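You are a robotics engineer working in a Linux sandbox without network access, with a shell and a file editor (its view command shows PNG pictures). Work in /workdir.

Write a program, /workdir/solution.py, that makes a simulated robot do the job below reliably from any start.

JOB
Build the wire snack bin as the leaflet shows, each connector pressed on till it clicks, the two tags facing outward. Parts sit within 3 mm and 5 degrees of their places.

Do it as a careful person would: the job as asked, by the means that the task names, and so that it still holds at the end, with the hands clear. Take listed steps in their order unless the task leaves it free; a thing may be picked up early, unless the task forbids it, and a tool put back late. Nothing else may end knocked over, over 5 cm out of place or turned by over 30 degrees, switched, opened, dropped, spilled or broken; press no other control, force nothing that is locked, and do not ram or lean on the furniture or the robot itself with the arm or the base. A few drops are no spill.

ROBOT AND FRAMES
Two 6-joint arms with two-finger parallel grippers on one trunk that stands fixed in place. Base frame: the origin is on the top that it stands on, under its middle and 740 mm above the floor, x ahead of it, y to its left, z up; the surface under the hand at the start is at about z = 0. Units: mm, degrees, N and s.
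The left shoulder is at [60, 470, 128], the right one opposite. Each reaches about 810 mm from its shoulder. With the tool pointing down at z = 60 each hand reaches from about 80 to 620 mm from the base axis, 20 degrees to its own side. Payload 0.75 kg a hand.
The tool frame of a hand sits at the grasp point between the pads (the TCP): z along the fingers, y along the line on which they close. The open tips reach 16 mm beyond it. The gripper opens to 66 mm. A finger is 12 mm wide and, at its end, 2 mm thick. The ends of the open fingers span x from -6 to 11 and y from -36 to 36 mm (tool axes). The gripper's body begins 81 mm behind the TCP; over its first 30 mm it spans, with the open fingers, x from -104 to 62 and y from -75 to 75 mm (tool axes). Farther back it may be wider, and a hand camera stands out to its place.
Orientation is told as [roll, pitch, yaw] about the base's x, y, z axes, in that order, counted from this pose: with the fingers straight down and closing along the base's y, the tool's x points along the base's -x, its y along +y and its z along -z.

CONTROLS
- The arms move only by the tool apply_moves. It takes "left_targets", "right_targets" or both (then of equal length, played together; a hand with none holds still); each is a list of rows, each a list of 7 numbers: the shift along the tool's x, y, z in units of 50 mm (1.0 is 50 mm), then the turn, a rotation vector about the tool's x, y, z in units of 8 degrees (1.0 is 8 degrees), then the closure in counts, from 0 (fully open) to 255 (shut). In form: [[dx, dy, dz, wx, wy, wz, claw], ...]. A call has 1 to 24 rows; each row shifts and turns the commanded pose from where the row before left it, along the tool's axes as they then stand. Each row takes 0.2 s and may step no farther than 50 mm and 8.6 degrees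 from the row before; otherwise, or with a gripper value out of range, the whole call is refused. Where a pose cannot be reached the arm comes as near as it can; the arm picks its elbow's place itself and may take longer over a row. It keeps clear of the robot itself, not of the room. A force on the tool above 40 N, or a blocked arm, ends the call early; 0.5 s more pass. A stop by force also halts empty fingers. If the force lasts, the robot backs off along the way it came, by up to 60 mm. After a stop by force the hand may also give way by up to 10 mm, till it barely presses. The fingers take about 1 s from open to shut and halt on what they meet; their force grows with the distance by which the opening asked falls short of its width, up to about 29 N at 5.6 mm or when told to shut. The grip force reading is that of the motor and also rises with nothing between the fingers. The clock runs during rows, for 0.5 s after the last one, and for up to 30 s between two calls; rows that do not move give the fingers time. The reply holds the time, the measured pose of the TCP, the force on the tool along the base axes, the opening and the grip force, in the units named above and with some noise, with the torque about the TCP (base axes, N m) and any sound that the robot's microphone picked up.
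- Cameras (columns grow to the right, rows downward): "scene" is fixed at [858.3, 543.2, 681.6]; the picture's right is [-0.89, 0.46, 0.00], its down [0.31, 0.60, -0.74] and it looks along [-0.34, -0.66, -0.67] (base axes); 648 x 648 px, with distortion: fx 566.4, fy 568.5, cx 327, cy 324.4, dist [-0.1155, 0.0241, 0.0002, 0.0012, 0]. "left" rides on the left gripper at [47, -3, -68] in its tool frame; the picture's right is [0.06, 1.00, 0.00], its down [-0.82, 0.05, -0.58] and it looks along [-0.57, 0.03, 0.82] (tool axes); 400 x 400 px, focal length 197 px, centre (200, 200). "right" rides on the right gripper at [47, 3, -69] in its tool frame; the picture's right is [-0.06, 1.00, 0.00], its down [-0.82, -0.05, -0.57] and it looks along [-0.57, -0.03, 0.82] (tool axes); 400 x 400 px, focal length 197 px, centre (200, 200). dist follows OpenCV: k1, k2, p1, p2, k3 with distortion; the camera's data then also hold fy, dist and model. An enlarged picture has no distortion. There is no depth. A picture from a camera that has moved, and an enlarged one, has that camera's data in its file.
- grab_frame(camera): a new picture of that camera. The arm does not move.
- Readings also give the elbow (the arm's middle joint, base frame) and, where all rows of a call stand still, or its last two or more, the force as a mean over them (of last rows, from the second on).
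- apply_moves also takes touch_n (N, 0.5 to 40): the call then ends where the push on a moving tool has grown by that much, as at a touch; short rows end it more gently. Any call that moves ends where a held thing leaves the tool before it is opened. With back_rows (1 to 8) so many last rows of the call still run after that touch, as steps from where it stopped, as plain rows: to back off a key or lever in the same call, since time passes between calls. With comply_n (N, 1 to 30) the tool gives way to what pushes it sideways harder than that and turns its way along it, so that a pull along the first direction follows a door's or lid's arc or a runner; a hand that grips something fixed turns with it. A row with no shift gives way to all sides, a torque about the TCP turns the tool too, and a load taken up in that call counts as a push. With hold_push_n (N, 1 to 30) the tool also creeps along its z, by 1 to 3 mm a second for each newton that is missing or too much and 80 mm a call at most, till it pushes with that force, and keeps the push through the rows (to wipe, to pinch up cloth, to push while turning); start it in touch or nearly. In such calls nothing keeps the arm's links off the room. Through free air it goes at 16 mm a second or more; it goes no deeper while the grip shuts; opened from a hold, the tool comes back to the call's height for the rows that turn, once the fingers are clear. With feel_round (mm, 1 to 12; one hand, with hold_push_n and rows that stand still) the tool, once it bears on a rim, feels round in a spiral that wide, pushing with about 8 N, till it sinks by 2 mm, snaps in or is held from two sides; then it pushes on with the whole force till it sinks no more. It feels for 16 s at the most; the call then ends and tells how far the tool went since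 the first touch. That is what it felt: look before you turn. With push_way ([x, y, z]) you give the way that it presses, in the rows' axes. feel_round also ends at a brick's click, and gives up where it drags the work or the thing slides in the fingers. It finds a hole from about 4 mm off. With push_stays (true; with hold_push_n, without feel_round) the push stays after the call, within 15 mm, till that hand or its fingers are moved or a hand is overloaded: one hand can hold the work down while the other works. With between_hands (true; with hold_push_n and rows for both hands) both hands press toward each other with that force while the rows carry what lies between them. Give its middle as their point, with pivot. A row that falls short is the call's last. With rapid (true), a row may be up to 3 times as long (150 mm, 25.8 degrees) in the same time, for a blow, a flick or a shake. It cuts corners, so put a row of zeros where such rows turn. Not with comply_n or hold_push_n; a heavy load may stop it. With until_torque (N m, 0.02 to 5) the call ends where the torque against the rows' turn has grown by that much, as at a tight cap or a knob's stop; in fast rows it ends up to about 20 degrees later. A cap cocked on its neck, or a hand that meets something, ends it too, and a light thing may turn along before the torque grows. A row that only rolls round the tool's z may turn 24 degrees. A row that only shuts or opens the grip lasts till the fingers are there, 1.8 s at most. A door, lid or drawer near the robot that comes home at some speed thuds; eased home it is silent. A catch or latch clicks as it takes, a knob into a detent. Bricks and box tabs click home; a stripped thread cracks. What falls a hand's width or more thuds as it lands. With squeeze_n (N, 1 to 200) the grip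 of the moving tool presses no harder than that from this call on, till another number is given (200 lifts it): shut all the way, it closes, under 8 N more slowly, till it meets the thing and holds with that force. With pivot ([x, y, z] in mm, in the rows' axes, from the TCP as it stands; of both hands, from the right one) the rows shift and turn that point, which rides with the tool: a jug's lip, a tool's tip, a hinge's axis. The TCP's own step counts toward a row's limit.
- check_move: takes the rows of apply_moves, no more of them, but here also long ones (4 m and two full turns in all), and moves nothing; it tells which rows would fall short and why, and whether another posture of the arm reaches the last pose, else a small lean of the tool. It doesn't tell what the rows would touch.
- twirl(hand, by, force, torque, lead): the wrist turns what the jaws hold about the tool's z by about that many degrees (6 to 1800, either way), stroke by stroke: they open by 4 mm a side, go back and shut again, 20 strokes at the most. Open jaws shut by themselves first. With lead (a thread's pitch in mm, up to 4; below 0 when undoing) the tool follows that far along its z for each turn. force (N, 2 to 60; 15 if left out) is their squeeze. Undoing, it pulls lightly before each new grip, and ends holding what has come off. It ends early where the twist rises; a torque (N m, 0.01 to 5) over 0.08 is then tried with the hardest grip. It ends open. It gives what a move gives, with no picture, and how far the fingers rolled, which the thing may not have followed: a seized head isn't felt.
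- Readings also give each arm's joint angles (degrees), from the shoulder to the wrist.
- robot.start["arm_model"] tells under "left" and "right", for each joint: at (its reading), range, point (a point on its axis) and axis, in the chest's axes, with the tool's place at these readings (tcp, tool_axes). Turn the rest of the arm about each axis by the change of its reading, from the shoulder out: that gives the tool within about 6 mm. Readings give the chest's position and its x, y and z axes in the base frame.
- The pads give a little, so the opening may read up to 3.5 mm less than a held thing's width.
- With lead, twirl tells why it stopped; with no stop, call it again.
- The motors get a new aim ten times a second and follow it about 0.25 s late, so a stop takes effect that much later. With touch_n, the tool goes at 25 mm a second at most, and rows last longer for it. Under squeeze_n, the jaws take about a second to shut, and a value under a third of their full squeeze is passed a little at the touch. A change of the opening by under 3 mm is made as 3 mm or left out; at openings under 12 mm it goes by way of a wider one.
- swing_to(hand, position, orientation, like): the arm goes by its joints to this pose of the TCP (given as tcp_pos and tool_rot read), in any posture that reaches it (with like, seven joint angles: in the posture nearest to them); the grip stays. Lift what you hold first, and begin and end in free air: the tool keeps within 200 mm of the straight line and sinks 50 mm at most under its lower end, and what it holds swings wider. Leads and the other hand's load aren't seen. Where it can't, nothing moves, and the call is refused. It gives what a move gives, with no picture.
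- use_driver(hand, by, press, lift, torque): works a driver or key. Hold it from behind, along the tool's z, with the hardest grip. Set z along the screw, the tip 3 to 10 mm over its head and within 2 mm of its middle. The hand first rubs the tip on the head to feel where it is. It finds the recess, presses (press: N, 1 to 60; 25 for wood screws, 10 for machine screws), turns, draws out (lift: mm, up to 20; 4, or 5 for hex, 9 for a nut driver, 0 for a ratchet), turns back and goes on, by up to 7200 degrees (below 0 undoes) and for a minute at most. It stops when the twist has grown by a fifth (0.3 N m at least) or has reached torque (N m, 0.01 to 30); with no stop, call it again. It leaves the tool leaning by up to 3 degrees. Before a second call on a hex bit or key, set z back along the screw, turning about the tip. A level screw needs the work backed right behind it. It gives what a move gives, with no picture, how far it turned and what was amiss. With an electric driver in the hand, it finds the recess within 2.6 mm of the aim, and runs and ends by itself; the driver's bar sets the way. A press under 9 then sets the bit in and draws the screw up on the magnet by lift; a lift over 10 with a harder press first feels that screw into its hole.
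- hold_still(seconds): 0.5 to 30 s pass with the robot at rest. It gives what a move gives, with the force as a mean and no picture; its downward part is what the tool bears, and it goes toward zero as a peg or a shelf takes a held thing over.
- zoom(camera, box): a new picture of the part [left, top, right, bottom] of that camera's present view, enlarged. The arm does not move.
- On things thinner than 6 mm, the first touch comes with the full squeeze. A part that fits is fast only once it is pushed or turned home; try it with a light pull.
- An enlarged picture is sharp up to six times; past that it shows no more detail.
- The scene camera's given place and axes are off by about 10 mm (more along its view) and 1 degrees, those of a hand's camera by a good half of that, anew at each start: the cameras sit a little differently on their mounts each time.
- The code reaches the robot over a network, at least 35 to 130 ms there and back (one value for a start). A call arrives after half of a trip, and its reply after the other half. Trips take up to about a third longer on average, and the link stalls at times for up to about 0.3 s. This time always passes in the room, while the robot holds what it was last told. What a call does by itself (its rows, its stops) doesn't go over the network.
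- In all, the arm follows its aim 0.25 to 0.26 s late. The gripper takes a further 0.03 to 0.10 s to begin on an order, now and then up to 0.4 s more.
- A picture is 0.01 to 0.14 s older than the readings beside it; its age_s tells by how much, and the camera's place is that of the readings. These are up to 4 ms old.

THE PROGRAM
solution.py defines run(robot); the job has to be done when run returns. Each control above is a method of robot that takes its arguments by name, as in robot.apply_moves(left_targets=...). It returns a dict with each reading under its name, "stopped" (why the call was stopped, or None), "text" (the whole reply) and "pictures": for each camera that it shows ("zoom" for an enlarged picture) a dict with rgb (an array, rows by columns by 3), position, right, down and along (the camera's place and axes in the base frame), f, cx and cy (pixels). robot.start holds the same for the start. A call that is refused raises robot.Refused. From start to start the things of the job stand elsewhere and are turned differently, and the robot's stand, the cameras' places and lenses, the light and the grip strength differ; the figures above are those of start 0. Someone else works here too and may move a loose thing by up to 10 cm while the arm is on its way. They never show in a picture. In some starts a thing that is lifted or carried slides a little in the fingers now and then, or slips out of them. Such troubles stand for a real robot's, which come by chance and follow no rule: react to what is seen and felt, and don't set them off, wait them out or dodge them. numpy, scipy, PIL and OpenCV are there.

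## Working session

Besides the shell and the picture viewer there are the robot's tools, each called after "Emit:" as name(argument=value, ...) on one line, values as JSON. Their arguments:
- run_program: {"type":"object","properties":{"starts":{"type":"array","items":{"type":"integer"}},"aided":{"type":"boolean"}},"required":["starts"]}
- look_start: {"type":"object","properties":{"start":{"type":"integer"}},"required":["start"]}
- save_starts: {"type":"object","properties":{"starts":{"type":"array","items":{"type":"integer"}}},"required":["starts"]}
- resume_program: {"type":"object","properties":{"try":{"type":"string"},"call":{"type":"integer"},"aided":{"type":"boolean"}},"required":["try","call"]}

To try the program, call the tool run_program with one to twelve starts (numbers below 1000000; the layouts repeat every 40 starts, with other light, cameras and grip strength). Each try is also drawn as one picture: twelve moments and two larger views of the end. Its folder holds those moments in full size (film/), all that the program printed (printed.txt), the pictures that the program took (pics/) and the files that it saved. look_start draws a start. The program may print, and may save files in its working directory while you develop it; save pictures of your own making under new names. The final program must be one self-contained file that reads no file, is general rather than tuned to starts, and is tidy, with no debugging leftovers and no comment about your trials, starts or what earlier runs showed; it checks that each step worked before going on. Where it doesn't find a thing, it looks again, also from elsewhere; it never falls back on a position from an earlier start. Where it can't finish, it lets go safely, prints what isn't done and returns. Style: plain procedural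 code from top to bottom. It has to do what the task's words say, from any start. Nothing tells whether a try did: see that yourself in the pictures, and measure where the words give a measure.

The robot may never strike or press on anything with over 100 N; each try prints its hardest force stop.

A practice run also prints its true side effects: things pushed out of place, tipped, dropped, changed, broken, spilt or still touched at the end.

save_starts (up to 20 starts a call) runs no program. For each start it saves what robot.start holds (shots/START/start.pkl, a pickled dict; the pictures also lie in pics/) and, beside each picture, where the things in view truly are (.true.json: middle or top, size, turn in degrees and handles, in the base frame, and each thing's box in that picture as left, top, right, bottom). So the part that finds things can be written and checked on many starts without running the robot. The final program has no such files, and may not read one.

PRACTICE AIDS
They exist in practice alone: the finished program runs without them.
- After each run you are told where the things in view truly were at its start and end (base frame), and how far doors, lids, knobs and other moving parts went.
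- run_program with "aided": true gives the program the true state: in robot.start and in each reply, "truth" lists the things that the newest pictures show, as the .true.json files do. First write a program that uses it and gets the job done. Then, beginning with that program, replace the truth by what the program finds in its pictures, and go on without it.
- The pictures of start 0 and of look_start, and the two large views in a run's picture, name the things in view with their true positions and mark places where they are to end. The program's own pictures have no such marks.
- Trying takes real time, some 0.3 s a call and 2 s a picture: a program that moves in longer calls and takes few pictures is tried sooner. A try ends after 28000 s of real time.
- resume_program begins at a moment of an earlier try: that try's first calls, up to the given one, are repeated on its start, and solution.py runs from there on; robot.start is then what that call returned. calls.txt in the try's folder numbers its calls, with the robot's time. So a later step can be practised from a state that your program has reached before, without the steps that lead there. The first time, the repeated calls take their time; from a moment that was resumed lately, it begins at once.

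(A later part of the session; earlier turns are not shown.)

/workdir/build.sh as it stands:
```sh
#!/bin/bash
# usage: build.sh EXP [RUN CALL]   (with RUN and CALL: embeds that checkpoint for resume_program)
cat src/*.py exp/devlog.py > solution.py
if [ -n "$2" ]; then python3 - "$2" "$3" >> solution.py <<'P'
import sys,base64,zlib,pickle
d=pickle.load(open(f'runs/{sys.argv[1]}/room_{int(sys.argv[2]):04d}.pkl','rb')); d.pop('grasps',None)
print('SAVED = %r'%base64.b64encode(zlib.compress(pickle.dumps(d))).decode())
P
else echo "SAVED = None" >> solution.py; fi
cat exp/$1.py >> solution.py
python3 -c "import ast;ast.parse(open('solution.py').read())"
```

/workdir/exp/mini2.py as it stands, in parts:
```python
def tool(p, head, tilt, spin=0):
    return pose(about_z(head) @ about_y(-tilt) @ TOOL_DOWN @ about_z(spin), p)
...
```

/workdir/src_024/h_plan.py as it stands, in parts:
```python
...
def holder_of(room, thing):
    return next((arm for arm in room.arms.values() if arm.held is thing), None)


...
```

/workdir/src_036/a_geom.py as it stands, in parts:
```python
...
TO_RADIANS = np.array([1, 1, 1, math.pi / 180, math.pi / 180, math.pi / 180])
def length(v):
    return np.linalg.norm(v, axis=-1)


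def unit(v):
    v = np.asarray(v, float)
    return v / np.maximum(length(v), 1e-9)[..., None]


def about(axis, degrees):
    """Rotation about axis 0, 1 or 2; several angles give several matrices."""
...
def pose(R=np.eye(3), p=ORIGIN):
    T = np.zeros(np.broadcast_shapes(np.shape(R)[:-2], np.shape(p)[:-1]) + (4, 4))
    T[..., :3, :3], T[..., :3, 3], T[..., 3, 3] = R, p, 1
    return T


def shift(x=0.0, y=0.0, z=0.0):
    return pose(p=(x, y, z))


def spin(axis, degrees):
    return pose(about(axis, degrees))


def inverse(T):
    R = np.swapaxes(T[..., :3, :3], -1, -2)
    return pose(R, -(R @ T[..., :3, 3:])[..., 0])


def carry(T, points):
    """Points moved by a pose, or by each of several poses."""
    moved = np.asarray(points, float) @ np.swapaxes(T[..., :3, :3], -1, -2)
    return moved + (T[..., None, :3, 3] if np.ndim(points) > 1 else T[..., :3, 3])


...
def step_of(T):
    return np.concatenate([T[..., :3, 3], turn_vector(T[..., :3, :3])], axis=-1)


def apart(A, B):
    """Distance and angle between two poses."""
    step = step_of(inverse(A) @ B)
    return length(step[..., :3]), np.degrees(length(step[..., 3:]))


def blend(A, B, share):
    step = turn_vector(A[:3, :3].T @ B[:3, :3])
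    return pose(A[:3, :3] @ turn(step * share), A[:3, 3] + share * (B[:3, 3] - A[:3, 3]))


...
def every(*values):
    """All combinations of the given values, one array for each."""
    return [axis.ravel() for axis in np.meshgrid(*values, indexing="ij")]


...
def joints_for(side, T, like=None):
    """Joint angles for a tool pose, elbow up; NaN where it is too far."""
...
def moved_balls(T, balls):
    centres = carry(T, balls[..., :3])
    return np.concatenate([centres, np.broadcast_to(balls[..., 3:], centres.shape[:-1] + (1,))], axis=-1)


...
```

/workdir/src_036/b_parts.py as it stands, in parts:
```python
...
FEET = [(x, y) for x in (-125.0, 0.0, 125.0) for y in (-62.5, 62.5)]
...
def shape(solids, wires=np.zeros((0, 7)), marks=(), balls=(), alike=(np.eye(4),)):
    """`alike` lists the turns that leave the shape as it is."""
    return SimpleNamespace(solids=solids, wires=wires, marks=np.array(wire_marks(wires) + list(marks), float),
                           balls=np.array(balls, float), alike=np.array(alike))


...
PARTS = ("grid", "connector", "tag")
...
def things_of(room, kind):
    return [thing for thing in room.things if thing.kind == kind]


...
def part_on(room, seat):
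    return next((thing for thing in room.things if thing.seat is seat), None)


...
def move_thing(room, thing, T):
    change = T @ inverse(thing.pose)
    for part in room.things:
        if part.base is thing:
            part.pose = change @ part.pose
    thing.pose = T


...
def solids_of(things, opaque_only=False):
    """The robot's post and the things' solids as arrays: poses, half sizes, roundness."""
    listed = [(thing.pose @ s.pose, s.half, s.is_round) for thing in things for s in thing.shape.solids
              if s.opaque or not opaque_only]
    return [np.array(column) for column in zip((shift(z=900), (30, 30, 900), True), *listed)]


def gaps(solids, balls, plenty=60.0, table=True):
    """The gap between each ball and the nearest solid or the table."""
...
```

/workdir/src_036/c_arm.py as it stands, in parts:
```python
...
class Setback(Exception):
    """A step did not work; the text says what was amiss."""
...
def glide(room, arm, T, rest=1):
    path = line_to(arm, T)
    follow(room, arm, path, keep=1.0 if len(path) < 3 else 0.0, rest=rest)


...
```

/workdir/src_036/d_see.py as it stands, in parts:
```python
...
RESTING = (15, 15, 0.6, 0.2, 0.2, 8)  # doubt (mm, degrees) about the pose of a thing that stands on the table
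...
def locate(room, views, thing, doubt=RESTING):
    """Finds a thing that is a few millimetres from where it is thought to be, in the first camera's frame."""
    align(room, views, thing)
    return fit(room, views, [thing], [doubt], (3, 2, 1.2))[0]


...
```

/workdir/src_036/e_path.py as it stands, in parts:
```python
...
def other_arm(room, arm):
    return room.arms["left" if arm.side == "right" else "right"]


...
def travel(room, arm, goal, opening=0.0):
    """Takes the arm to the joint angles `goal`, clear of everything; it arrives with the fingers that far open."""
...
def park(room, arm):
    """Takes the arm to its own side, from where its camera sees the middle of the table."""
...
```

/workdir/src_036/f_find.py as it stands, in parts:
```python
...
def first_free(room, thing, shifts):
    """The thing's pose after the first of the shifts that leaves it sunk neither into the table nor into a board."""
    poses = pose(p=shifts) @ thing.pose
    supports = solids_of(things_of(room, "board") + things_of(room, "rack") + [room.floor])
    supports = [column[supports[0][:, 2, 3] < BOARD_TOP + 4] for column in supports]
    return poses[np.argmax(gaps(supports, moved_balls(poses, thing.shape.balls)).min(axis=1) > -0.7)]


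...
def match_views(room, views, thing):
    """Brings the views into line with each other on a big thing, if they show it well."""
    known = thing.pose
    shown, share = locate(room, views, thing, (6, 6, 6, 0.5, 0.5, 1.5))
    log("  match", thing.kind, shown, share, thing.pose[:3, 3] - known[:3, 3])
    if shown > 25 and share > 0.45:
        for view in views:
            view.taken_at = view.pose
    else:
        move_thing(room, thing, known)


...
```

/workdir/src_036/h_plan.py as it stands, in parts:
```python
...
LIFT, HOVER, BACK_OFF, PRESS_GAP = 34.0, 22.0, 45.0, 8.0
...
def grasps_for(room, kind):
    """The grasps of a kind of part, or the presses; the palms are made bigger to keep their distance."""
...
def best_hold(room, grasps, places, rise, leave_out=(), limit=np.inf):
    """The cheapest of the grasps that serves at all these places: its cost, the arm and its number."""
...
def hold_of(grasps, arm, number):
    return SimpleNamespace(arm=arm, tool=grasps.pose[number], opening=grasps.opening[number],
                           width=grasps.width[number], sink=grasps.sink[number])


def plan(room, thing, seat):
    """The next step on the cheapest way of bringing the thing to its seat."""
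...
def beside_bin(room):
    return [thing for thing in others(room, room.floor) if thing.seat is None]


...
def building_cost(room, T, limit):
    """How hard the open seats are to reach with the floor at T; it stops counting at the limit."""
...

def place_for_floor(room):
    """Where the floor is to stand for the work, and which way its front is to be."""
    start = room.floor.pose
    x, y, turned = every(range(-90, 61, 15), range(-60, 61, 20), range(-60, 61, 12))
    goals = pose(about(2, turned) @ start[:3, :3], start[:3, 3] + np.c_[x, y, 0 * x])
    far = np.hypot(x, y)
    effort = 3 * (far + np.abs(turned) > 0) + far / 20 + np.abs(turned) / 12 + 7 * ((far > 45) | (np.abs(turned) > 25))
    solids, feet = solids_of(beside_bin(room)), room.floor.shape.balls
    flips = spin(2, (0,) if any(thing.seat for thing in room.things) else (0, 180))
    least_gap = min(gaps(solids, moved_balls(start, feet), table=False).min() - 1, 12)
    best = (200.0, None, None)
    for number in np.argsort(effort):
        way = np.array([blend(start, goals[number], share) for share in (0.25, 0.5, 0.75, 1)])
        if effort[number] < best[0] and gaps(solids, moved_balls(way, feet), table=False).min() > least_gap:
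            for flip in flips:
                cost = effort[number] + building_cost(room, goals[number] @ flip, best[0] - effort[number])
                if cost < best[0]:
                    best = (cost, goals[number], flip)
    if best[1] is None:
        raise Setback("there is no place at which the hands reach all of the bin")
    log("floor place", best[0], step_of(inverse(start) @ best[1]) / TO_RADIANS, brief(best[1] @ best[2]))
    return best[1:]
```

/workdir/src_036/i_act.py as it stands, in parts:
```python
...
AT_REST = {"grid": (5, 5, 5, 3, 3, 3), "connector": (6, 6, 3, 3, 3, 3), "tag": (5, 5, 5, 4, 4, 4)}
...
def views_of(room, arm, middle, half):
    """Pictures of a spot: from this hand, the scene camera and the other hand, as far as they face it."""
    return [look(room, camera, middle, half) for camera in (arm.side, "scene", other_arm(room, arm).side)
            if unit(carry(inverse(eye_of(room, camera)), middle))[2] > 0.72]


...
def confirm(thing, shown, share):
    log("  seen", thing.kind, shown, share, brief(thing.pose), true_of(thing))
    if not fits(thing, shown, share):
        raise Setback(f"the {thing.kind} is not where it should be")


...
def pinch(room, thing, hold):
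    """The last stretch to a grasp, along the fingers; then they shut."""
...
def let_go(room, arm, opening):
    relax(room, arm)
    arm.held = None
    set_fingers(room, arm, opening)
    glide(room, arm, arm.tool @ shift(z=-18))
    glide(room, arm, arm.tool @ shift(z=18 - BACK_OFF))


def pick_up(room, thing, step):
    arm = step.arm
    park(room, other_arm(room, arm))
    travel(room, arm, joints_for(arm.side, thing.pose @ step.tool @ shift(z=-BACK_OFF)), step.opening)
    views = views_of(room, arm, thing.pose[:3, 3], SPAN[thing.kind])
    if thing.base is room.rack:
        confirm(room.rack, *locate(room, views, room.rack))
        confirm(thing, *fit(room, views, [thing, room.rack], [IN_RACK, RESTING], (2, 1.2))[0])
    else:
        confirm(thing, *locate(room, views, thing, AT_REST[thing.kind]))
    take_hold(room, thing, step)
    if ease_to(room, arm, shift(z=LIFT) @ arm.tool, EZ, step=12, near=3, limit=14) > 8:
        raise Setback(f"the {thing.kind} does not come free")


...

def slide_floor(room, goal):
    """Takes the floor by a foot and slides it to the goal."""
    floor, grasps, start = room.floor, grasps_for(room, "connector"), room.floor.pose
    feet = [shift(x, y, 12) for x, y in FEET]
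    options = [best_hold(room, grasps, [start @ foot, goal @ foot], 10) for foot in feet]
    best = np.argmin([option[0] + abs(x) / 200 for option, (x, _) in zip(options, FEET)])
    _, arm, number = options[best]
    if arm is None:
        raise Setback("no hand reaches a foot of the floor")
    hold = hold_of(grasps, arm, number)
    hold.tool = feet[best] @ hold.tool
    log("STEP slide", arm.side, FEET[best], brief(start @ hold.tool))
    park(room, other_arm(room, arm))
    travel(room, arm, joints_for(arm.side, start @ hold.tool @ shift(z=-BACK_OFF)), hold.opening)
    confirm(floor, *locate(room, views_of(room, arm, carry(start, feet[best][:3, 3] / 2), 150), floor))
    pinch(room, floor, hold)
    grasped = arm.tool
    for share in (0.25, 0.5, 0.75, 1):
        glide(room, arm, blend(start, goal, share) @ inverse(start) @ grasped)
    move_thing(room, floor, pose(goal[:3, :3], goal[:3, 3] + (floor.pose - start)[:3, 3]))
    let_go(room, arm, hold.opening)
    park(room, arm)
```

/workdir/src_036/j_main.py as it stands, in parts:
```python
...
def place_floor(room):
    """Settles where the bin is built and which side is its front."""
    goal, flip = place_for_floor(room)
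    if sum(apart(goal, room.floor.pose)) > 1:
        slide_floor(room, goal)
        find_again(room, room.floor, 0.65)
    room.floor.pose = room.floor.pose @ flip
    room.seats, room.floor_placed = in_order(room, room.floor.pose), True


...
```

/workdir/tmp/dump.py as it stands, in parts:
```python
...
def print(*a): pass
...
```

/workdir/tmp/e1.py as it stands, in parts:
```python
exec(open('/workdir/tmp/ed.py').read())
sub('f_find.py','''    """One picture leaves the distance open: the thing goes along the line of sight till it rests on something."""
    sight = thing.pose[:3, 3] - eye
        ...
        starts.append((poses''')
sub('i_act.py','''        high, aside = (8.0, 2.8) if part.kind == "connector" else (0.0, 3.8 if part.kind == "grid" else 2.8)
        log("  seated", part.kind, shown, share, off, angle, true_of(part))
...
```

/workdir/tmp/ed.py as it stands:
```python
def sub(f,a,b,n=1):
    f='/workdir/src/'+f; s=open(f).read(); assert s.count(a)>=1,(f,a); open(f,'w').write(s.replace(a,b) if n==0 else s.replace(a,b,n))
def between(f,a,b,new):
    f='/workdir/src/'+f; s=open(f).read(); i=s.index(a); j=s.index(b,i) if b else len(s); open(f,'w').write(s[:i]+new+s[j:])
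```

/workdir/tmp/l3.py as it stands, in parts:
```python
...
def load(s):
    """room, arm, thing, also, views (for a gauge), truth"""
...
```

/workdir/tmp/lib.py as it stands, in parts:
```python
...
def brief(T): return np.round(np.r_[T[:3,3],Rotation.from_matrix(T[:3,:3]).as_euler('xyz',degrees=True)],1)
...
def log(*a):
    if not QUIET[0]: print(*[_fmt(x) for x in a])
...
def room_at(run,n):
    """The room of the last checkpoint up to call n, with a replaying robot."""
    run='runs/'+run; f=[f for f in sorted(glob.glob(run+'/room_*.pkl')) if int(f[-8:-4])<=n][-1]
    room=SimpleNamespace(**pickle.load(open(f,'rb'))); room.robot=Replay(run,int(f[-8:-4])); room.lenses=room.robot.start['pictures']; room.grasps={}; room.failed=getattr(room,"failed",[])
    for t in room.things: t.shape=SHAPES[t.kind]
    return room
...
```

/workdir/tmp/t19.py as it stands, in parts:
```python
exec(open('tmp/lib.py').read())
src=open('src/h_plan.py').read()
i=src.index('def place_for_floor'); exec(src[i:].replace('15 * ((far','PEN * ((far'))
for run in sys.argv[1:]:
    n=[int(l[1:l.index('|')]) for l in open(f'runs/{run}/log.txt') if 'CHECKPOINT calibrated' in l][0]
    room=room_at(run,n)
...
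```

```bash
cd /workdir; cat tmp/ed.py; cat tmp/t37.py; sed -n 1,60p tmp/lib.py; cat exp/e13.py; ls runs/036_start131/*.pkl | tail -22 | tr '\n' ' '
```

```text
def sub(f,a,b,n=1):
    f='/workdir/src/'+f; s=open(f).read(); assert s.count(a)>=1,(f,a); open(f,'w').write(s.replace(a,b) if n==0 else s.replace(a,b,n))
def between(f,a,b,new):
    f='/workdir/src/'+f; s=open(f).read(); i=s.index(a); j=s.index(b,i) if b else len(s); open(f,'w').write(s[:i]+new+s[j:])
exec(open('tmp/lib.py').read())
for run,n in (('036_start124',547),('036_start97',586),('036_start126',686),('036_start127',729)):
    room=room_at(run,n); room.unrest=0; room.failed=[]
    line=[l for l in open(f'runs/{run}/log.txt') if l.startswith(f'[{n}|') and 'inspected' in l][0]
    p=np.array(eval(line.split('True')[1].split(']')[0]+']'))
    thing=min(things_of(room,'connector'),key=lambda t:length(t.pose[:3,3]-p[:3])); seat=open_seats(room)[0]
    g=grasps_for(room,'connector')
    print(run,brief(thing.pose),'board',brief(things_of(room,'board')[0].pose),'floor',brief(room.floor.pose))
    shifts = np.stack(every(np.arange(-4.5, 5, 1.5), np.arange(-4.5, 5, 1.5), np.arange(0, 16, 0.75)), axis=1)
    P=first_free(room, thing, shifts[np.argsort(length(shifts))]); print(' free',brief(P))
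    for name,T,rise in (('src',P,LIFT),('goal',shift(z=6)@room.floor.pose@seat.place,16)):
        for side in SIDES:
            c=reach_costs(side,T@g.pose,rise)+g.cost; fair=np.isfinite(c)
            if fair.any():
                q=joints_for(side,ways_at((T@g.pose)[fair],rise)); gap=clearance(room,room.arms[side],q,g.hand[fair],[thing],False).min(axis=0)
                print('  ',name,side,fair.sum(),(gap>0.8).sum(),np.sort(gap)[-3:])
    try: plan(room,thing,seat)
    except Setback as e: print(e)
import pickle,sys,glob,json,time,os
sys.path.insert(0,'/workdir/tmp'); from mont import mont
for _f in sorted(glob.glob('/workdir/src/*.py')): exec(compile(open(_f).read(),_f,'exec'))
np.set_printoptions(precision=1,suppress=True,linewidth=200)
def brief(T): return np.round(np.r_[T[:3,3],Rotation.from_matrix(T[:3,:3]).as_euler('xyz',degrees=True)],1)
def _fmt(x):
    if isinstance(x, np.ndarray): return np.round(x, 1).tolist() if x.dtype.kind == 'f' else x.tolist()
    if isinstance(x, (float, np.floating)): return round(float(x), 2)
    if isinstance(x, (list, tuple)): return [_fmt(y) for y in x]
    return x
QUIET=[False]
def log(*a):
    if not QUIET[0]: print(*[_fmt(x) for x in a])
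def load_pic(f):
    j=json.load(open(f[:-4]+'.json')); j['rgb']=cv2.imread(f)[:,:,::-1].copy(); return j
def load_run(run):
    L=pickle.load(open(run+'/log.pkl','rb'))
    files=sorted(glob.glob(run+'/pics/*.png'),key=lambda f:int(f.split('/')[-1].split('_')[0]))
    idx=[i for i,l in enumerate(L) if i and l[2]['pictures']]
    return L,dict(zip(idx,files[len(files)-len(idx):]))
def fake_room(start):
    room=SimpleNamespace(robot=None,arms={s:new_arm(start,s) for s in SIDES},clicks=0,things=[],scene_pose=camera_pose(start['pictures']['scene']),white={},chance=np.random.default_rng(0),margin=22,lenses=start['pictures'])
    take_in(room,start); return room
def grep_log(t):
    pass
def draw(room,view,things,k=1,all_marks=False):
    im=cv2.resize(np.clip(view.rgb[:,:,::-1],0,255).astype(np.uint8),None,fx=k,fy=k,interpolation=cv2.INTER_CUBIC)
    solids=solids_of(others(room,*things)+list(things),True)
    for t in things:
        m=moved_marks(t.pose,marks_of(room,t,things)); m=m[visible(view,m,solids)]
        for a,b in zip(project(view,m[:,AT]-m[:,ALONG])[0],project(view,m[:,AT]+m[:,ALONG])[0]):
            cv2.line(im,tuple((((a+.5)*k-.5)*16).astype(int)),tuple((((b+.5)*k-.5)*16).astype(int)),(0,255,0),1,cv2.LINE_AA,4)
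    return im
import warnings; warnings.simplefilter('ignore')
def true_of(t): return ''
def checkpoint(room,name=''): pass
class Replay:
    class Refused(Exception): pass
    def __init__(s,run,at):
        s.L,s.files=load_run(run); s.at=at; s.start=s.L[0][2]
        for l in open(run+'/log.txt'):
            if '  TEXT ' in l: s.L[int(l[1:l.index('|')])][2]['text']=l
        for c in s.start['pictures']: s.start['pictures'][c]['rgb']=np.zeros((648 if c=='scene' else 400,)*2+(3,),np.uint8)
    def __getattr__(s,name):
        def call(**k):
            if s.at+1>=len(s.L) or s.L[s.at+1][0]!=name: raise EOFError(f'{s.at+1}: {name}')
            s.at+=1; r=s.L[s.at][2]
            for c in r['pictures']: r['pictures'][c]['rgb']=cv2.imread(s.files[s.at])[:,:,::-1].copy()
            return r
        return call
def room_at(run,n):
    """The room of the last checkpoint up to call n, with a replaying robot."""
    run='runs/'+run; f=[f for f in sorted(glob.glob(run+'/room_*.pkl')) if int(f[-8:-4])<=n][-1]
    room=SimpleNamespace(**pickle.load(open(f,'rb'))); room.robot=Replay(run,int(f[-8:-4])); room.lenses=room.robot.start['pictures']; room.grasps={}; room.failed=getattr(room,"failed",[])
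    for t in room.things: t.shape=SHAPES[t.kind]
    return room
def views_at(room,first,last):
    """Replays the readings up to these calls and gives their pictures as views."""
    R=room.robot; out=[]
    for i in range(R.at+1,last+1):

def run(robot):
    try:
        room = restored(robot) if SAVED else new_room(Logged(robot))
        if SAVED and room.unrest: take_stock(room)
        work(room)
        finish(room)
        log("END", [(s.kind, s.word) for s in open_seats(room)])
    except Exception:
        log(_tb.format_exc())
    finally:
        save_log()
runs/036_start131/room_0772.pkl runs/036_start131/room_0840.pkl runs/036_start131/room_0913.pkl runs/036_start131/room_0979.pkl runs/036_start131/room_1047.pkl runs/036_start131/room_1061.pkl runs/036_start131/room_1089.pkl runs/036_start131/room_1098.pkl runs/036_start131/room_1107.pkl runs/036_start131/room_1116.pkl runs/036_start131/room_1125.pkl runs/036_start131/room_1185.pkl runs/036_start131/room_1189.pkl runs/036_start131/room_1200.pkl runs/036_start131/room_1211.pkl runs/036_start131/room_1222.pkl runs/036_start131/room_1233.pkl runs/036_start131/room_1244.pkl runs/036_start131/room_1255.pkl runs/036_start131/room_1266.pkl runs/036_start131/room_1277.pkl runs/036_start131/room_1288.pkl 
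```

```bash
cd /workdir; cat > tmp/e.py <<'E'
exec(open('tmp/ed.py').read())
# B
sub('f_find.py','''    return poses[np.argmax(gaps(supports, moved_balls(poses, thing.shape.balls)).min(axis=1) > -0.7)]''',
'''    return poses[np.argmax(np.minimum(gaps(supports, moved_balls(poses, thing.shape.balls)).min(axis=1), -0.7))]''')
sub('f_find.py','''    shown, share = locate(room, views, thing, (6, 6, 6, 0.5, 0.5, 1.5))''',
'''    shown, share = locate(room, views, thing, (6, 6, 6, 0.5, 0.5, 1.5) if len(views) > 1 else RESTING)''')
# A1
sub('i_act.py','''    else:
        confirm(thing, *locate(room, views, thing, AT_REST[thing.kind]))
    take_hold''','''    else:
        known, sight = thing.pose[:3, 3], unit(thing.pose[:3, 3] - views[0].pose[:3, 3])
        confirm(thing, *locate(room, views, thing, AT_REST[thing.kind]))
        farther = (thing.pose[:3, 3] - known) @ sight  # one picture tells little about this
        log("  farther", thing.kind, len(views), farther)
        thing.pose = pose(p=(np.clip(farther, -4, 4) - farther) * sight) @ thing.pose
    take_hold''')
# A2
sub('h_plan.py','''def place_for_floor(room):''','''def hemming_cost(room, poses):
    """How much the bin, at each of the poses, would be in the way of picking up the loose parts."""
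    cost = np.zeros(len(poses))
    for thing in room.things:
        if thing.kind in PARTS and thing.base is None and holder_of(room, thing) is None:
            beyond = np.abs(carry(inverse(poses), thing.pose[:3, 3])[:, :2]) - (143, 80)
            cost += np.maximum(1 - length(np.maximum(beyond, 0)) / 80, 0) ** 2
    return (10 + 20 * room.unrest) * (cost - cost.min())


def place_for_floor(room):''')
sub('h_plan.py','''    solids, feet = solids_of(beside_bin(room)), room.floor.shape.balls
''','''    effort += hemming_cost(room, goals)
    solids, feet = solids_of(beside_bin(room)), room.floor.shape.balls
''')
E
python3 tmp/e.py; grep -n "def carry" -A8 src/a_geom.py
cat > tmp/t38.py <<'E'
exec(open('tmp/lib.py').read())
room=room_at('036_start131',1107)
print(room.unrest,[(t.kind,brief(t.pose)) for t in room.things if t.base is None])
goal,flip=place_for_floor(room)
floor, grasps, start = room.floor, grasps_for(room, "connector"), room.floor.pose
feet = [shift(x, y, 12) for x, y in FEET]
for foot in feet:
    c,arm,n=best_hold(room, grasps, [start @ foot, goal @ foot], 10); print(foot[:2,3],c,arm and arm.side,arm and brief(start@foot@grasps.pose[n]))
move_thing(room,floor,goal)
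tag=[t for t in room.things if t.word=='salty'][0]
seat=[s for s in room.seats if s.word=='salty'][0]
plan(room,tag,seat)
E
python3 tmp/t38.py
```

```text
74:def carry(T, points):
75-    """Points moved by a pose, or by each of several poses."""
76-    moved = np.asarray(points, float) @ np.swapaxes(T[..., :3, :3], -1, -2)
77-    return moved + (T[..., None, :3, 3] if np.ndim(points) > 1 else T[..., :3, 3])
78-
79-
80-def nudge(step):
81-    """Pose of a step: shift in mm, then rotation vector in radians."""
82-    return pose(turn(step[3:]), step[:3])
2.4 [('floor', array([441.5,  61.1,   0.8,  -0. ,  -0.2, -16.3])), ('rack', array([ 488.6, -215.5,   -1.2,   -0.1,   -0.1,   16.3])), ('leaflet', array([265.9,  -7.4,  -0.9,  -0.2,   0.2,  -2.9])), ('board', array([499.8, 310.4,   2.8,   0.5,  -0.3,   1.8])), ('tag', array([397.1, 354.8,  38.1,   0.4,   0.1,  92.5])), ('tag', array([358.3, 198.6,   4.5, -89.7,   0.6,  -5.7]))]
floor place 6.59 [11.2, -38.4, -0.1, 0.0, -0.0, 12.0] [441.5, 21.1, 0.8, -0.0, -0.2, -4.3]
[-125.   -62.5] inf None None
[-125.    62.5] inf None None
[  0.  -62.5] inf None None
[ 0.  62.5] inf None None
[125.  -62.5] inf None None
[125.   62.5] inf None None
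plan tag cost 7.31 of 182 [[358.3, 198.6, 5.2, -89.7, 0.6, -5.7], ['left', 87, [0.0, -13.5, 4.1, 180.0, -75.0, 90.0]], ['right', 26, [-7.1, 0.0, 22.6, 180.0, 45.0, 180.0]], [498.8, -45.7, 115.1, -0.0, -0.2, -4.3]]
```

```bash
cd /workdir; cat > tmp/e.py <<'E'
exec(open('tmp/ed.py').read())
sub('h_plan.py','''def place_for_floor(room):''','''def handle_for(room, goal):
    """The best hold, on a foot or on a connector that has clicked, for sliding the floor to the goal, or None."""
    grasps, start = grasps_for(room, "connector"), room.floor.pose
    handles = [shift(x, y, 12) for x, y in FEET] + [part.seat.place for part in room.things if part.clicked]
    options = [best_hold(room, grasps, [start @ handle, goal @ handle], 10) for handle in handles]
    best = np.argmin([option[0] + abs(handle[0, 3]) / 200 for option, handle in zip(options, handles)])
    _, arm, number = options[best]
    if arm is None:
        return None
    hold = hold_of(grasps, arm, number)
    hold.tool = handles[best] @ hold.tool
    return hold


def place_for_floor(room):''')
between('h_plan.py','def place_for_floor(room):',None,'''def place_for_floor(room):
    """Where the floor is to stand for the work, which way its front is to be, and the hold for sliding it there."""
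    start = room.floor.pose
    x, y, turned = every(range(-90, 61, 15), range(-60, 61, 20), range(-60, 61, 12))
    goals = pose(about(2, turned) @ start[:3, :3], start[:3, 3] + np.c_[x, y, 0 * x])
    far = np.hypot(x, y)
    moved = far + np.abs(turned) > 0
    effort = 3 * moved + far / 20 + np.abs(turned) / 12 + 7 * ((far > 45) | (np.abs(turned) > 25))
    effort += hemming_cost(room, goals) + np.where(moved & (handle_for(room, start) is None), np.inf, 0)
    solids, feet = solids_of(beside_bin(room)), room.floor.shape.balls
    flips = spin(2, (0,) if any(thing.seat for thing in room.things) else (0, 180))
    least_gap = min(gaps(solids, moved_balls(start, feet), table=False).min() - 1, 12)
    least, best = 200.0, None
    for number in np.argsort(effort):
        way = np.array([blend(start, goals[number], share) for share in (0.25, 0.5, 0.75, 1)])
        if effort[number] < least and gaps(solids, moved_balls(way, feet), table=False).min() > least_gap:
            for flip in flips:
                cost = effort[number] + building_cost(room, goals[number] @ flip, least - effort[number])
                hold = handle_for(room, goals[number]) if moved[number] and cost < least else None
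                if cost < least and (hold or not moved[number]):
                    least, best = cost, (goals[number], flip, hold)
    if best is None:
        raise Setback("there is no place at which the hands reach all of the bin")
    log("floor place", least, step_of(inverse(start) @ best[0]) / TO_RADIANS, brief(best[0] @ best[1]))
    return best
''')
between('i_act.py','def slide_floor(room, goal):',None,'''def slide_floor(room, goal, hold):
    """Takes the floor, with all that is on it, and slides it to the goal."""
    floor, arm, start = room.floor, hold.arm, room.floor.pose
    log("STEP slide", arm.side, brief(start @ hold.tool))
    park(room, other_arm(room, arm))
    travel(room, arm, joints_for(arm.side, start @ hold.tool @ shift(z=-BACK_OFF)), hold.opening)
    confirm(floor, *locate(room, views_of(room, arm, carry(start, hold.tool[:3, 3] / 2), 150), floor))
    pinch(room, floor, hold)
    grasped = arm.tool
    for share in (0.25, 0.5, 0.75, 1):
        glide(room, arm, blend(start, goal, share) @ inverse(start) @ grasped)
    move_thing(room, floor, pose(goal[:3, :3], goal[:3, 3] + (floor.pose - start)[:3, 3]))
    let_go(room, arm, hold.opening)
    park(room, arm)
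''')
sub('j_main.py','''    goal, flip = place_for_floor(room)
    if sum(apart(goal, room.floor.pose)) > 1:
        slide_floor(room, goal)''','''    goal, flip, hold = place_for_floor(room)
    if hold is not None:
        slide_floor(room, goal, hold)''')
E
python3 tmp/e.py; 
cat > tmp/t38.py <<'E'
exec(open('tmp/lib.py').read())
room=room_at('036_start131',1107)
t=time.time()
goal,flip,hold=place_for_floor(room); print(time.time()-t, hold and (hold.arm.side,brief(hold.tool)))
for run in sorted(glob.glob('runs/036_*')+glob.glob('runs/032_*')+glob.glob('runs/031_*')):
    L=open(run+'/log.txt').read().split('\n')
    n=[int(l[1:l.index('|')]) for l in L if 'CHECKPOINT calibrated' in l]
    old=[l for l in L if 'floor place' in l]
    if not n or not old: continue
    room=room_at(run[5:],n[0]); 
    print(run,old[0][:110]); t=time.time(); 
    try: place_for_floor(room)
    except Setback as e: print(e)
    print('     ',round(time.time()-t),hemming_cost(room,np.array([room.floor.pose,shift(5000)])))
E
timeout 570 python3 tmp/t38.py
```

```text
(no output)
```

```bash
cd /workdir; (timeout 100 python3 -u tmp/t38.py 2>&1 | head -20)
```

```text
floor place 6.83 [-3.2, -42.6, -0.0, 0.0, 0.0, 0.0] [426.5, 21.1, 0.8, -0.0, -0.2, -16.3]
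7.667531967163086 ('right', array([  -3.3,  -65.8,  127.8, -180. ,   28. , -135. ]))
runs/031_start123 [65|327|51] floor place 23.33 [14.8, 2.2, -0.0, 0.1, -0.1, 60.0] [508.9, 108.0, -0.1, -0.1, -0.0, -128.4]
floor place 48.67 [11.9, 22.0, 0.0, 0.0, -0.1, 48.0] [508.9, 88.0, -0.1, -0.1, -0.0, -140.4]
      20 [0.4 0. ]
runs/031_start81 [74|406|79] floor place 10.02 [-14.9, 2.0, -0.0, 0.0, -0.0, -0.0] [493.4, -4.7, -0.1, -0.1, -0.0, -172.5]
floor place 15.27 [-12.3, 21.8, -0.0, 0.0, -0.0, -0.0] [493.4, 15.3, -0.1, -0.1, -0.0, -172.5]
      23 [0. 0.]
runs/031_start82 [67|330|50] floor place 7.93 [25.7, 15.5, -0.0, 0.0, 0.0, -0.0] [465.1, 28.3, -0.1, -0.0, -0.1, 148.9]
floor place 7.65 [36.0, -1.6, -0.0, 0.0, 0.0, -0.0] [465.1, 48.3, -0.1, 0.0, 0.1, -31.1]
      20 [0. 0.]
runs/031_start83 [67|317|51] floor place 23.31 [14.8, 2.1, -0.0, 0.0, 0.1, 60.0] [509.4, 106.5, -0.1, 0.1, -0.0, -128.2]
floor place 50.1 [12.0, 21.9, -0.0, 0.0, 0.1, 48.0] [509.4, 86.5, -0.1, 0.1, -0.0, -140.2]
      20 [0.6 0. ]
runs/031_start84 [68|309|47] floor place 0.5 [0.0, 0.0, 0.0, -0.0, -0.0, 0.0] [441.7, 183.2, -0.0, -0.0, -0.1, 177.1]
```

```bash
cd /workdir; cat > tmp/e.py <<'E'
exec(open('tmp/ed.py').read())
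between('h_plan.py','def hemming_cost(','def handle_for(','''def hemming_cost(room, poses):
    """After setbacks: how much the bin, at each of the poses, would hem in the loose parts that are due next."""
    cost = np.zeros(len(poses))
    for kind in [seat.kind for seat in room.seats if part_on(room, seat) is None][:1]:
        for thing in things_of(room, kind):
            if thing.base is None and holder_of(room, thing) is None:
                beyond = np.abs(carry(inverse(poses), thing.pose[:3, 3])[:, :2]) - (143, 80)
                cost += np.maximum(1 - length(np.maximum(beyond, 0)) / 80, 0) ** 2
    return 20 * room.unrest * (cost - cost.min())


''')
E
python3 tmp/e.py; sed -i 's/^for run in sorted(glob.glob(.runs.036_\*.).*/for run in sorted(glob.glob("runs\/036_*"))[:6]:/' tmp/t38.py; timeout 300 python3 -u tmp/t38.py 2>&1 | head -30; grep -n "CHECKPOINT\|STEP" runs/036_start131/log.txt | sed -n '/\[1047/,$p' | head
```

```text
floor place 6.71 [-3.2, -42.6, -0.0, 0.0, 0.0, 0.0] [426.5, 21.1, 0.8, -0.0, -0.2, -16.3]
8.850982666015625 ('right', array([  -3.3,  -65.8,  127.8, -180. ,   28. , -135. ]))
runs/036_start124 [74|279|54] floor place 0.5 [0.0, 0.0, 0.0, 0.0, 0.0, 0.0] [441.5, 182.2, -0.1, 0.0, -0.0, 177.1]
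floor place 0.5 [0.0, 0.0, 0.0, 0.0, 0.0, 0.0] [441.5, 182.2, -0.1, 0.0, -0.0, 177.1]
      19 [0. 0.]
runs/036_start125 [68|251|35] floor place 5.69 [19.4, 15.7, 0.0, 0.0, -0.0, 0.0] [502.9, 85.6, 0.2, 0.0, -0.0, -92.1]
floor place 5.69 [19.4, 15.7, 0.0, 0.0, -0.0, 0.0] [502.9, 85.6, 0.2, 0.0, -0.0, -92.1]
      22 [0. 0.]
runs/036_start126 [68|256|35] floor place 0.92 [0.0, 0.0, 0.0, 0.0, -0.0, -0.0] [415.2, -18.1, 0.1, -0.0, 0.1, -79.8]
floor place 0.92 [0.0, 0.0, 0.0, 0.0, -0.0, -0.0] [415.2, -18.1, 0.1, -0.0, 0.1, -79.8]
      21 [0. 0.]
runs/036_start127 [69|232|37] floor place 8.18 [-8.0, 23.7, -0.0, 0.0, 0.0, -0.0] [467.1, 70.7, 0.0, -0.0, -0.1, -161.9]
floor place 8.18 [-8.0, 23.7, -0.0, 0.0, 0.0, -0.0] [467.1, 70.7, 0.0, -0.0, -0.1, -161.9]
      19 [0. 0.]
runs/036_start128 [66|215|35] floor place 10.92 [0.2, 45.0, -0.0, -0.0, 0.0, -0.0] [523.0, 96.0, 0.2, -0.0, -0.1, -89.8]
floor place 10.92 [0.2, 45.0, -0.0, -0.0, 0.0, -0.0] [523.0, 96.0, 0.2, -0.0, -0.1, -89.8]
      18 [0. 0.]
runs/036_start129 [68|261|37] floor place 7.62 [0.0, 0.0, 0.0, -0.0, 0.0, -0.0] [473.4, 11.8, -0.1, 0.0, 0.0, -172.7]
floor place 7.62 [0.0, 0.0, 0.0, -0.0, 0.0, -0.0] [473.4, 11.8, -0.1, 0.0, 0.0, -172.7]
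      20 [0. 0.]
597:[1047|1582|93] CHECKPOINT connector
603:[1050|1588|95] STEP pick tag left
608:[1061|1599|95] CHECKPOINT setback
628:[1089|1628|97] CHECKPOINT setback
638:[1098|1640|99] CHECKPOINT setback
649:[1107|1651|101] CHECKPOINT setback
659:[1116|1662|103] CHECKPOINT setback
669:[1125|1673|104] CHECKPOINT setback
679:[1134|1685|106] STEP pick tag left
684:[1148|1699|106] STEP fit tag left
```

```bash
cd /workdir; grep -n "SETBACK\|CHECKPOINT" runs/036_start133/log.txt | cut -c1-140 | head -30; sed -n 60,100p tmp/lib.py; cat tmp/ctx.sh
```

```text
7:[12|42|8] CHECKPOINT surveyed
87:[65|179|20] CHECKPOINT calibrated
126:[155|384|36] CHECKPOINT grid
169:[232|493|40] CHECKPOINT grid
184:[252|524|44] SETBACK the grid is not where it should be 
185:[252|524|44] CHECKPOINT setback
212:[279|575|51] SETBACK the grid is not where it should be 
213:[279|575|51] CHECKPOINT setback
240:[306|630|59] SETBACK the grid is not where it should be 
241:[306|630|59] CHECKPOINT setback
275:[357|735|70] SETBACK the grid is not where it should be 
276:[357|735|70] CHECKPOINT setback
327:[452|886|82] CHECKPOINT grid
353:[514|971|87] CHECKPOINT grid
386:[569|1048|92] CHECKPOINT grid
400:[589|1084|96] SETBACK the grid is not where it should be 
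401:[589|1084|96] CHECKPOINT setback
451:[668|1246|110] CHECKPOINT grid
502:[764|1399|122] CHECKPOINT grid
564:[886|1568|127] CHECKPOINT connector
601:[961|1661|130] CHECKPOINT connector
637:[1030|1755|133] CHECKPOINT connector
673:[1093|1846|136] CHECKPOINT connector
710:[1167|1943|139] CHECKPOINT connector
747:[1242|2051|142] CHECKPOINT connector
802:[1356|2244|155] CHECKPOINT tag
862:[1484|2451|173] CHECKPOINT tag
    for i in range(R.at+1,last+1):
        name,k,r=R.L[i]
        if name=='zoom':
            if i>=first: R.at=i-1; out.append(new_view(room,k['camera'],R.zoom()['pictures']['zoom']))
        elif 'left_tcp_pos' in r: take_in(room,r)
    R.at=last; return out
def draw_fit(room,views,things,reach=1.2,size=600):
    ims=[]; S=observe(room,views,things,[marks_of(room,t,things) for t in things],reach)
    for v,view in enumerate(views):
        k=size/view.size; im=cv2.resize(np.clip(view.rgb[:,:,::-1],0,255).astype(np.uint8),(size,size),interpolation=cv2.INTER_CUBIC)
        for s in S:
            if s.view==v:
                px,sc=project(view,carry(things[s.thing].pose,s.points)); err=((s.found-px)*s.across).sum(1); ok=s.counts&(np.abs(err)<np.maximum(.55*sc,.7))
                for p,o in zip(px,ok): cv2.circle(im,tuple((((p+.5)*k-.5)*16).astype(int)),24,(0,255,0) if o else (0,0,255),-1,cv2.LINE_AA,4)
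        ims.append(im)
    return ims
def show(ims,cols=3,size=600):
    os.path.exists('tmp/a.png') and os.remove('tmp/a.png'); mont(ims,cols,size)
#!/bin/bash
# usage: ctx.sh RUNDIR FROM TO [width]: log lines between those call numbers
awk -F'[][|]' -v a=$2 -v b=$3 '/^\[/{n=$2} n>=a && n<=b' runs/$1/log.txt | grep -v -e 'connector?' -e 'hardest press of base' | sed -E 's/^\[([0-9]+)\|[0-9]+\|[0-9]+\]/\1/; s/, /,/g; s/travel (left|right) ([0-9]+) spare ([-0-9.]+) goal \[[^]]*\]/travel \1 \2 \3/' | cut -c1-${4:-200}
```

```bash
cd /workdir; ./build.sh e13 036_start131 1098; python3 - <<'E'
import pickle,sys
from types import SimpleNamespace
d=pickle.load(open('runs/036_start131/room_1098.pkl','rb')); print(d['unrest'])
E
```

```text
1.7999999999999998
```

```bash
cd /workdir; tmp/ctx.sh 036_start133 232 310 210 | head -80
```

```text
232   seen floor 1581 0.96 [494.1,64.0,-0.9,0.0,0.2,-23.9] ['off',[1.1,-6.0,-10.9],'yaw',-23.95,-23.0,'tilt',0.21,0]
232   seated grid 377 0.95 [0.2,0.1,-0.8] 0.12 ['off',[1.9,-7.4,-2.0],'yaw',-23.99,157.0,'tilt',0.24,180]
232   seated grid 379 0.92 [-0.1,-0.1,-0.8] 0.28 ['off',[2.3,-5.7,-1.7],'yaw',-24.12,67.0,'tilt',0.29,90]
232 CHECKPOINT grid
232 plan grid cost 3.05 of 9 [[435.2,-238.7,65.7,0.1,-0.2,82.4],['right',465,[-47.6,0.0,38.2,180.0,-45.0,0.0]],[494.2,63.8,61.9,-101.3,89.8,144.8]]
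232 STEP pick grid right
232 travel right 1 3.0 [424.9,-317.6,135.5,-179.8,-45.2,82.3]
236   seen rack 1315 0.94 [471.2,-244.6,-1.7,0.2,0.0,-7.6] None
236   seen grid 320 0.98 [434.6,-240.1,65.3,0.0,-0.2,82.3] ['off',[-3.4,-6.1,-1.7],'yaw',82.31,83.0,'tilt',0.17,0]
243   shut 1.1 for 1.8 [-0.1,-0.7,0.1]
246 plan grid cost 1.5 of 8 [['right',465,[-46.9,0.0,38.1,180.0,-45.0,0.0]],[494.2,63.8,61.9,-101.3,89.8,144.8]]
246 STEP fit grid right
246 travel right 2 1.75 [462.0,-0.5,152.8,179.8,45.0,-114.1]
248   vantage 168 6.0 5.96
248 travel left 1 38.0 [323.8,224.7,228.4,-117.3,-2.0,-163.6]
252   seen floor 1101 0.97 [494.2,63.3,0.3,-0.1,0.0,-23.9] ['off',[1.2,-6.7,-9.7],'yaw',-23.9,-23.0,'tilt',0.08,0]
252   trials 10 [[-140.4,292,0.22],[-142.2,246,0.17],[-149.0,280,0.21]] grip change [-2.7,-0.9,0.7,0.2,0.1,1.1] [[-0.0,-0.1,0.0],[3.3,-1.3,-1.3],[-1.3,-0.6,-0.4]]
252   seen grid 292 0.22 [472.3,35.5,105.5,66.6,89.1,-47.4] ['off',[-48.7,23.5,-74.5],'yaw',-47.37,-24.0,'tilt',89.65,136]
252 SETBACK the grid is not where it should be 
252 CHECKPOINT setback
252 travel left 1 38.0 [350.0,500.0,290.0,180.0,40.0,112.0]
254 travel right 2 3.0 [350.0,-500.0,290.0,-180.0,40.0,-112.0]
257 search floor scene 5 410.0 1.0 [493.6,63.9,-0.4,0.2,0.1,-23.8]
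258 search rack scene 5 261.75 0.88 [472.0,-243.8,1.6,0.1,-0.3,-7.7]
259 search board scene 5 33.96 0.57 [480.1,300.8,1.7,0.9,-0.1,-0.6]
262   seen floor 1245 0.96 [494.4,63.7,-0.6,-0.0,0.1,-23.9] ['off',[1.4,-6.3,-10.6],'yaw',-23.93,-23.0,'tilt',0.12,0]
262   seated grid 204 0.96 [0.3,0.0,-0.7] 0.16 ['off',[2.3,-7.8,-1.7],'yaw',-23.97,157.0,'tilt',0.21,180]
262   seated grid 256 0.91 [0.0,-0.2,-0.9] 0.3 ['off',[2.6,-6.2,-1.6],'yaw',-24.1,67.0,'tilt',0.22,90]
263   there? grid 124 1.0 [470.9,-244.3,68.6,-0.2,-0.3,82.2]
264   there? grid 95 0.99 [507.6,-249.4,68.2,-0.3,-0.2,82.2]
265   there? grid 85 0.99 [544.2,-254.5,68.1,-0.3,-0.3,82.2]
266   there? grid 81 0.99 [581.0,-259.3,68.7,-0.3,-0.3,82.2]
267   there? connector 70 0.94 [589.4,368.3,20.4,-0.5,0.1,29.7]
268   there? connector 80 0.93 [509.2,345.4,16.1,0.7,-0.6,-16.7]
269   there? connector 68 0.93 [437.0,266.7,14.1,1.1,-0.0,8.3]
270   there? connector 68 0.97 [438.6,346.3,15.7,0.4,-0.1,34.3]
271   there? connector 68 0.88 [508.4,264.6,16.9,0.9,-0.1,-40.8]
272   there? connector 83 0.84 [616.4,265.6,15.8,23.7,4.6,65.6]
274 plan grid cost 2.41 of 8 [['right',465,[-46.9,0.0,38.1,180.0,-45.0,0.0]],[494.5,63.5,62.2,-81.0,89.9,165.1]]
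274 STEP fit grid right
274 travel right 2 6.99 [462.2,-0.8,153.1,179.9,45.0,-114.0]
275   vantage 171 6.0 6.0
275 travel left 1 31.13 [351.6,153.4,180.6,-113.6,-1.5,-153.8]
279   seen floor 1091 0.96 [494.2,63.3,0.6,-0.1,0.1,-23.9] ['off',[1.2,-6.7,-9.4],'yaw',-23.88,-23.0,'tilt',0.1,0]
279   trials 10 [[-132.8,244,0.21],[-136.8,244,0.19],[-141.6,278,0.24]] grip change [16.5,-1.7,-21.7,1.5,3.8,-3.3] [[0.0,-0.0,-0.0],[3.6,-0.2,-1.2],[-1.0,-0.2,0.5]]
279   seen grid 244 0.21 [481.6,56.9,87.4,-136.6,85.0,108.4] ['off',[21.6,-95.1,24.4],'yaw',108.36,67.0,'tilt',93.61,90]
279 SETBACK the grid is not where it should be 
279 CHECKPOINT setback
279 travel left 1 29.65 [350.0,500.0,290.0,180.0,40.0,112.0]
281 travel right 2 3.29 [350.0,-500.0,290.0,-180.0,40.0,-112.0]
284 search floor scene 5 417.0 1.0 [493.6,63.8,-0.3,0.2,0.0,-23.8]
285 search rack scene 5 271.01 0.89 [471.8,-244.0,1.3,0.0,-0.3,-7.8]
286 search board scene 5 32.84 0.56 [480.1,300.8,1.7,0.9,-0.2,-0.6]
289   seen floor 1220 0.97 [494.6,63.8,-1.0,-0.0,0.1,-23.9] ['off',[1.6,-6.2,-11.0],'yaw',-23.86,-23.0,'tilt',0.13,0]
289   seated grid 207 0.95 [0.3,0.0,-0.7] 0.19 ['off',[2.5,-7.5,-2.0],'yaw',-23.92,157.0,'tilt',0.25,180]
289   seated grid 249 0.91 [0.1,-0.2,-0.9] 0.32 ['off',[2.8,-6.0,-1.8],'yaw',-24.07,67.0,'tilt',0.28,90]
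290   there? grid 124 1.0 [470.9,-244.4,68.5,-0.3,-0.3,82.2]
291   there? grid 95 0.99 [507.5,-249.5,67.8,-0.3,-0.2,82.2]
292   there? grid 85 0.99 [544.1,-254.6,67.6,-0.3,-0.2,82.2]
293   there? grid 81 1.0 [580.8,-259.5,68.1,-0.3,-0.2,82.3]
294   there? connector 70 0.94 [589.4,368.4,20.2,-0.3,0.0,29.7]
295   there? connector 80 0.94 [509.2,345.4,16.1,0.7,-0.6,-16.6]
296   there? connector 68 0.94 [437.0,266.7,14.1,1.0,-0.0,8.3]
297   there? connector 68 0.97 [438.7,346.2,16.0,0.2,-0.1,34.3]
298   there? connector 68 0.9 [508.3,264.7,16.7,0.8,-0.1,-40.8]
299   there? connector 83 0.84 [616.4,265.6,15.8,23.7,4.5,65.5]
301 plan grid cost 3.22 of 8 [['right',465,[-46.9,0.0,38.1,180.0,-45.0,0.0]],[494.7,63.8,61.9,-79.3,89.9,166.9]]
301 STEP fit grid right
301 travel right 2 6.98 [462.5,-0.5,152.8,179.8,45.0,-114.0]
302   vantage 169 5.98 5.98
302 travel left 1 26.41 [295.2,145.9,252.6,136.4,11.9,93.2]
306   seen floor 1147 0.97 [494.4,63.0,0.3,-0.1,0.0,-23.9] ['off',[1.4,-7.0,-9.7],'yaw',-23.89,-23.0,'tilt',0.15,0]
306   trials 10 [[-132.4,232,0.19],[-135.3,249,0.21],[-144.2,256,0.19]] grip change [-17.7,2.3,24.5,-1.1,2.1,-1.9] [[0.1,-0.0,-0.0],[4.1,-0.5,-0.8],[0.7,1.0,0.7]]
306   seen grid 232 0.19 [467.3,10.5,120.7,-128.8,87.3,118.6] ['off',[-55.7,-1.5,-57.3],'yaw',118.65,-22.0,'tilt',91.72,136]
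306 SETBACK the grid is not where it should be 
306 CHECKPOINT setback
306 travel left 1 23.31 [350.0,500.0,290.0,180.0,40.0,112.0]
308 travel right 2 3.0 [350.0,-500.0,290.0,-180.0,40.0,-112.0]
```

```bash
cd /workdir; cat tmp/q1.py | head -20; python3 tmp/q1.py 036_start133 243 248 right | cut -c1-200; tail -3 solution.py; git status 2>/dev/null | head -3
```

```text
import pickle,sys,numpy as np
np.set_printoptions(precision=1,suppress=True,linewidth=220)
L=pickle.load(open('runs/'+sys.argv[1]+'/log.pkl','rb'))
side=sys.argv[4]
for n in range(int(sys.argv[2]),int(sys.argv[3])+1):
    name,k,r=L[n]
    if name=='apply_moves':
        rows=np.array(k[side+'_targets']) if side+'_targets' in k else None
        if rows is None: continue
        print(n,len(rows),'cmd',rows[:,:3].sum(0)*50,rows[:,3:6].sum(0)*8,'pos',np.array(r[side+'_tcp_pos']),np.array(r[side+'_tool_rot']),'F',np.array(r[side+'_ft_force']),'q',np.array(r[side+'_joint angles']))
243 4 cmd [0. 0. 0.] [0. 0. 0.] pos [ 434.4 -284.8  105.6] [  3.4  45.9 -96.2] F [ 0.9 -0.2  2.2] q [  7.2   8.6   0.  116.3  57.1  54.5  70. ]
244 2 cmd [ 16.9   1.  -15.4] [-0.9  0.6 -1.1] pos [ 431.7 -285.5  114.7] [  3.5  45.8 -96.1] F [ 1.6  0.2 -2.4] q [  7.2   7.1   0.  116.2  56.2  55.3  71.5]
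245 2 cmd [ 9.9  2.8 -7.5] [0.  0.3 0. ] pos [ 433.5 -284.8  127.1] [  3.   45.8 -96.7] F [-0.5 -0.4 -2.2] q [  7.3   6.2   0.  114.6  54.8  56.7  74.5]
246 2 cmd [ 8.7  1.7 -8.7] [-0.1  0.4 -0.3] pos [ 434.  -283.6  140.4] [  3.1  46.2 -96.1] F [ 0.7  0.8 -2.1] q [  7.3   5.3   0.  113.1  53.9  58.5  76.1]
247 24 cmd [141.6 131.  166.3] [  -0.7  -10.9 -151.4] pos [469.1 -26.6 168.2] [ 15.8 -43.5  44. ] F [-4.1 -2.4 -1.2] q [ 41.6  24.5   0.   78.7  29.4  37.7 -25.9]
248 3 cmd [-4.5 22.7 24.7] [  0.2  -1.4 -15.7] pos [458.4   6.8 157.7] [ -0.4 -46.8  66.4] F [-3.3 -2.4 -0.8] q [ 45.4  27.6   0.   76.2  26.9  34.3 -37.5]
        log(_tb.format_exc())
    finally:
        save_log()
```

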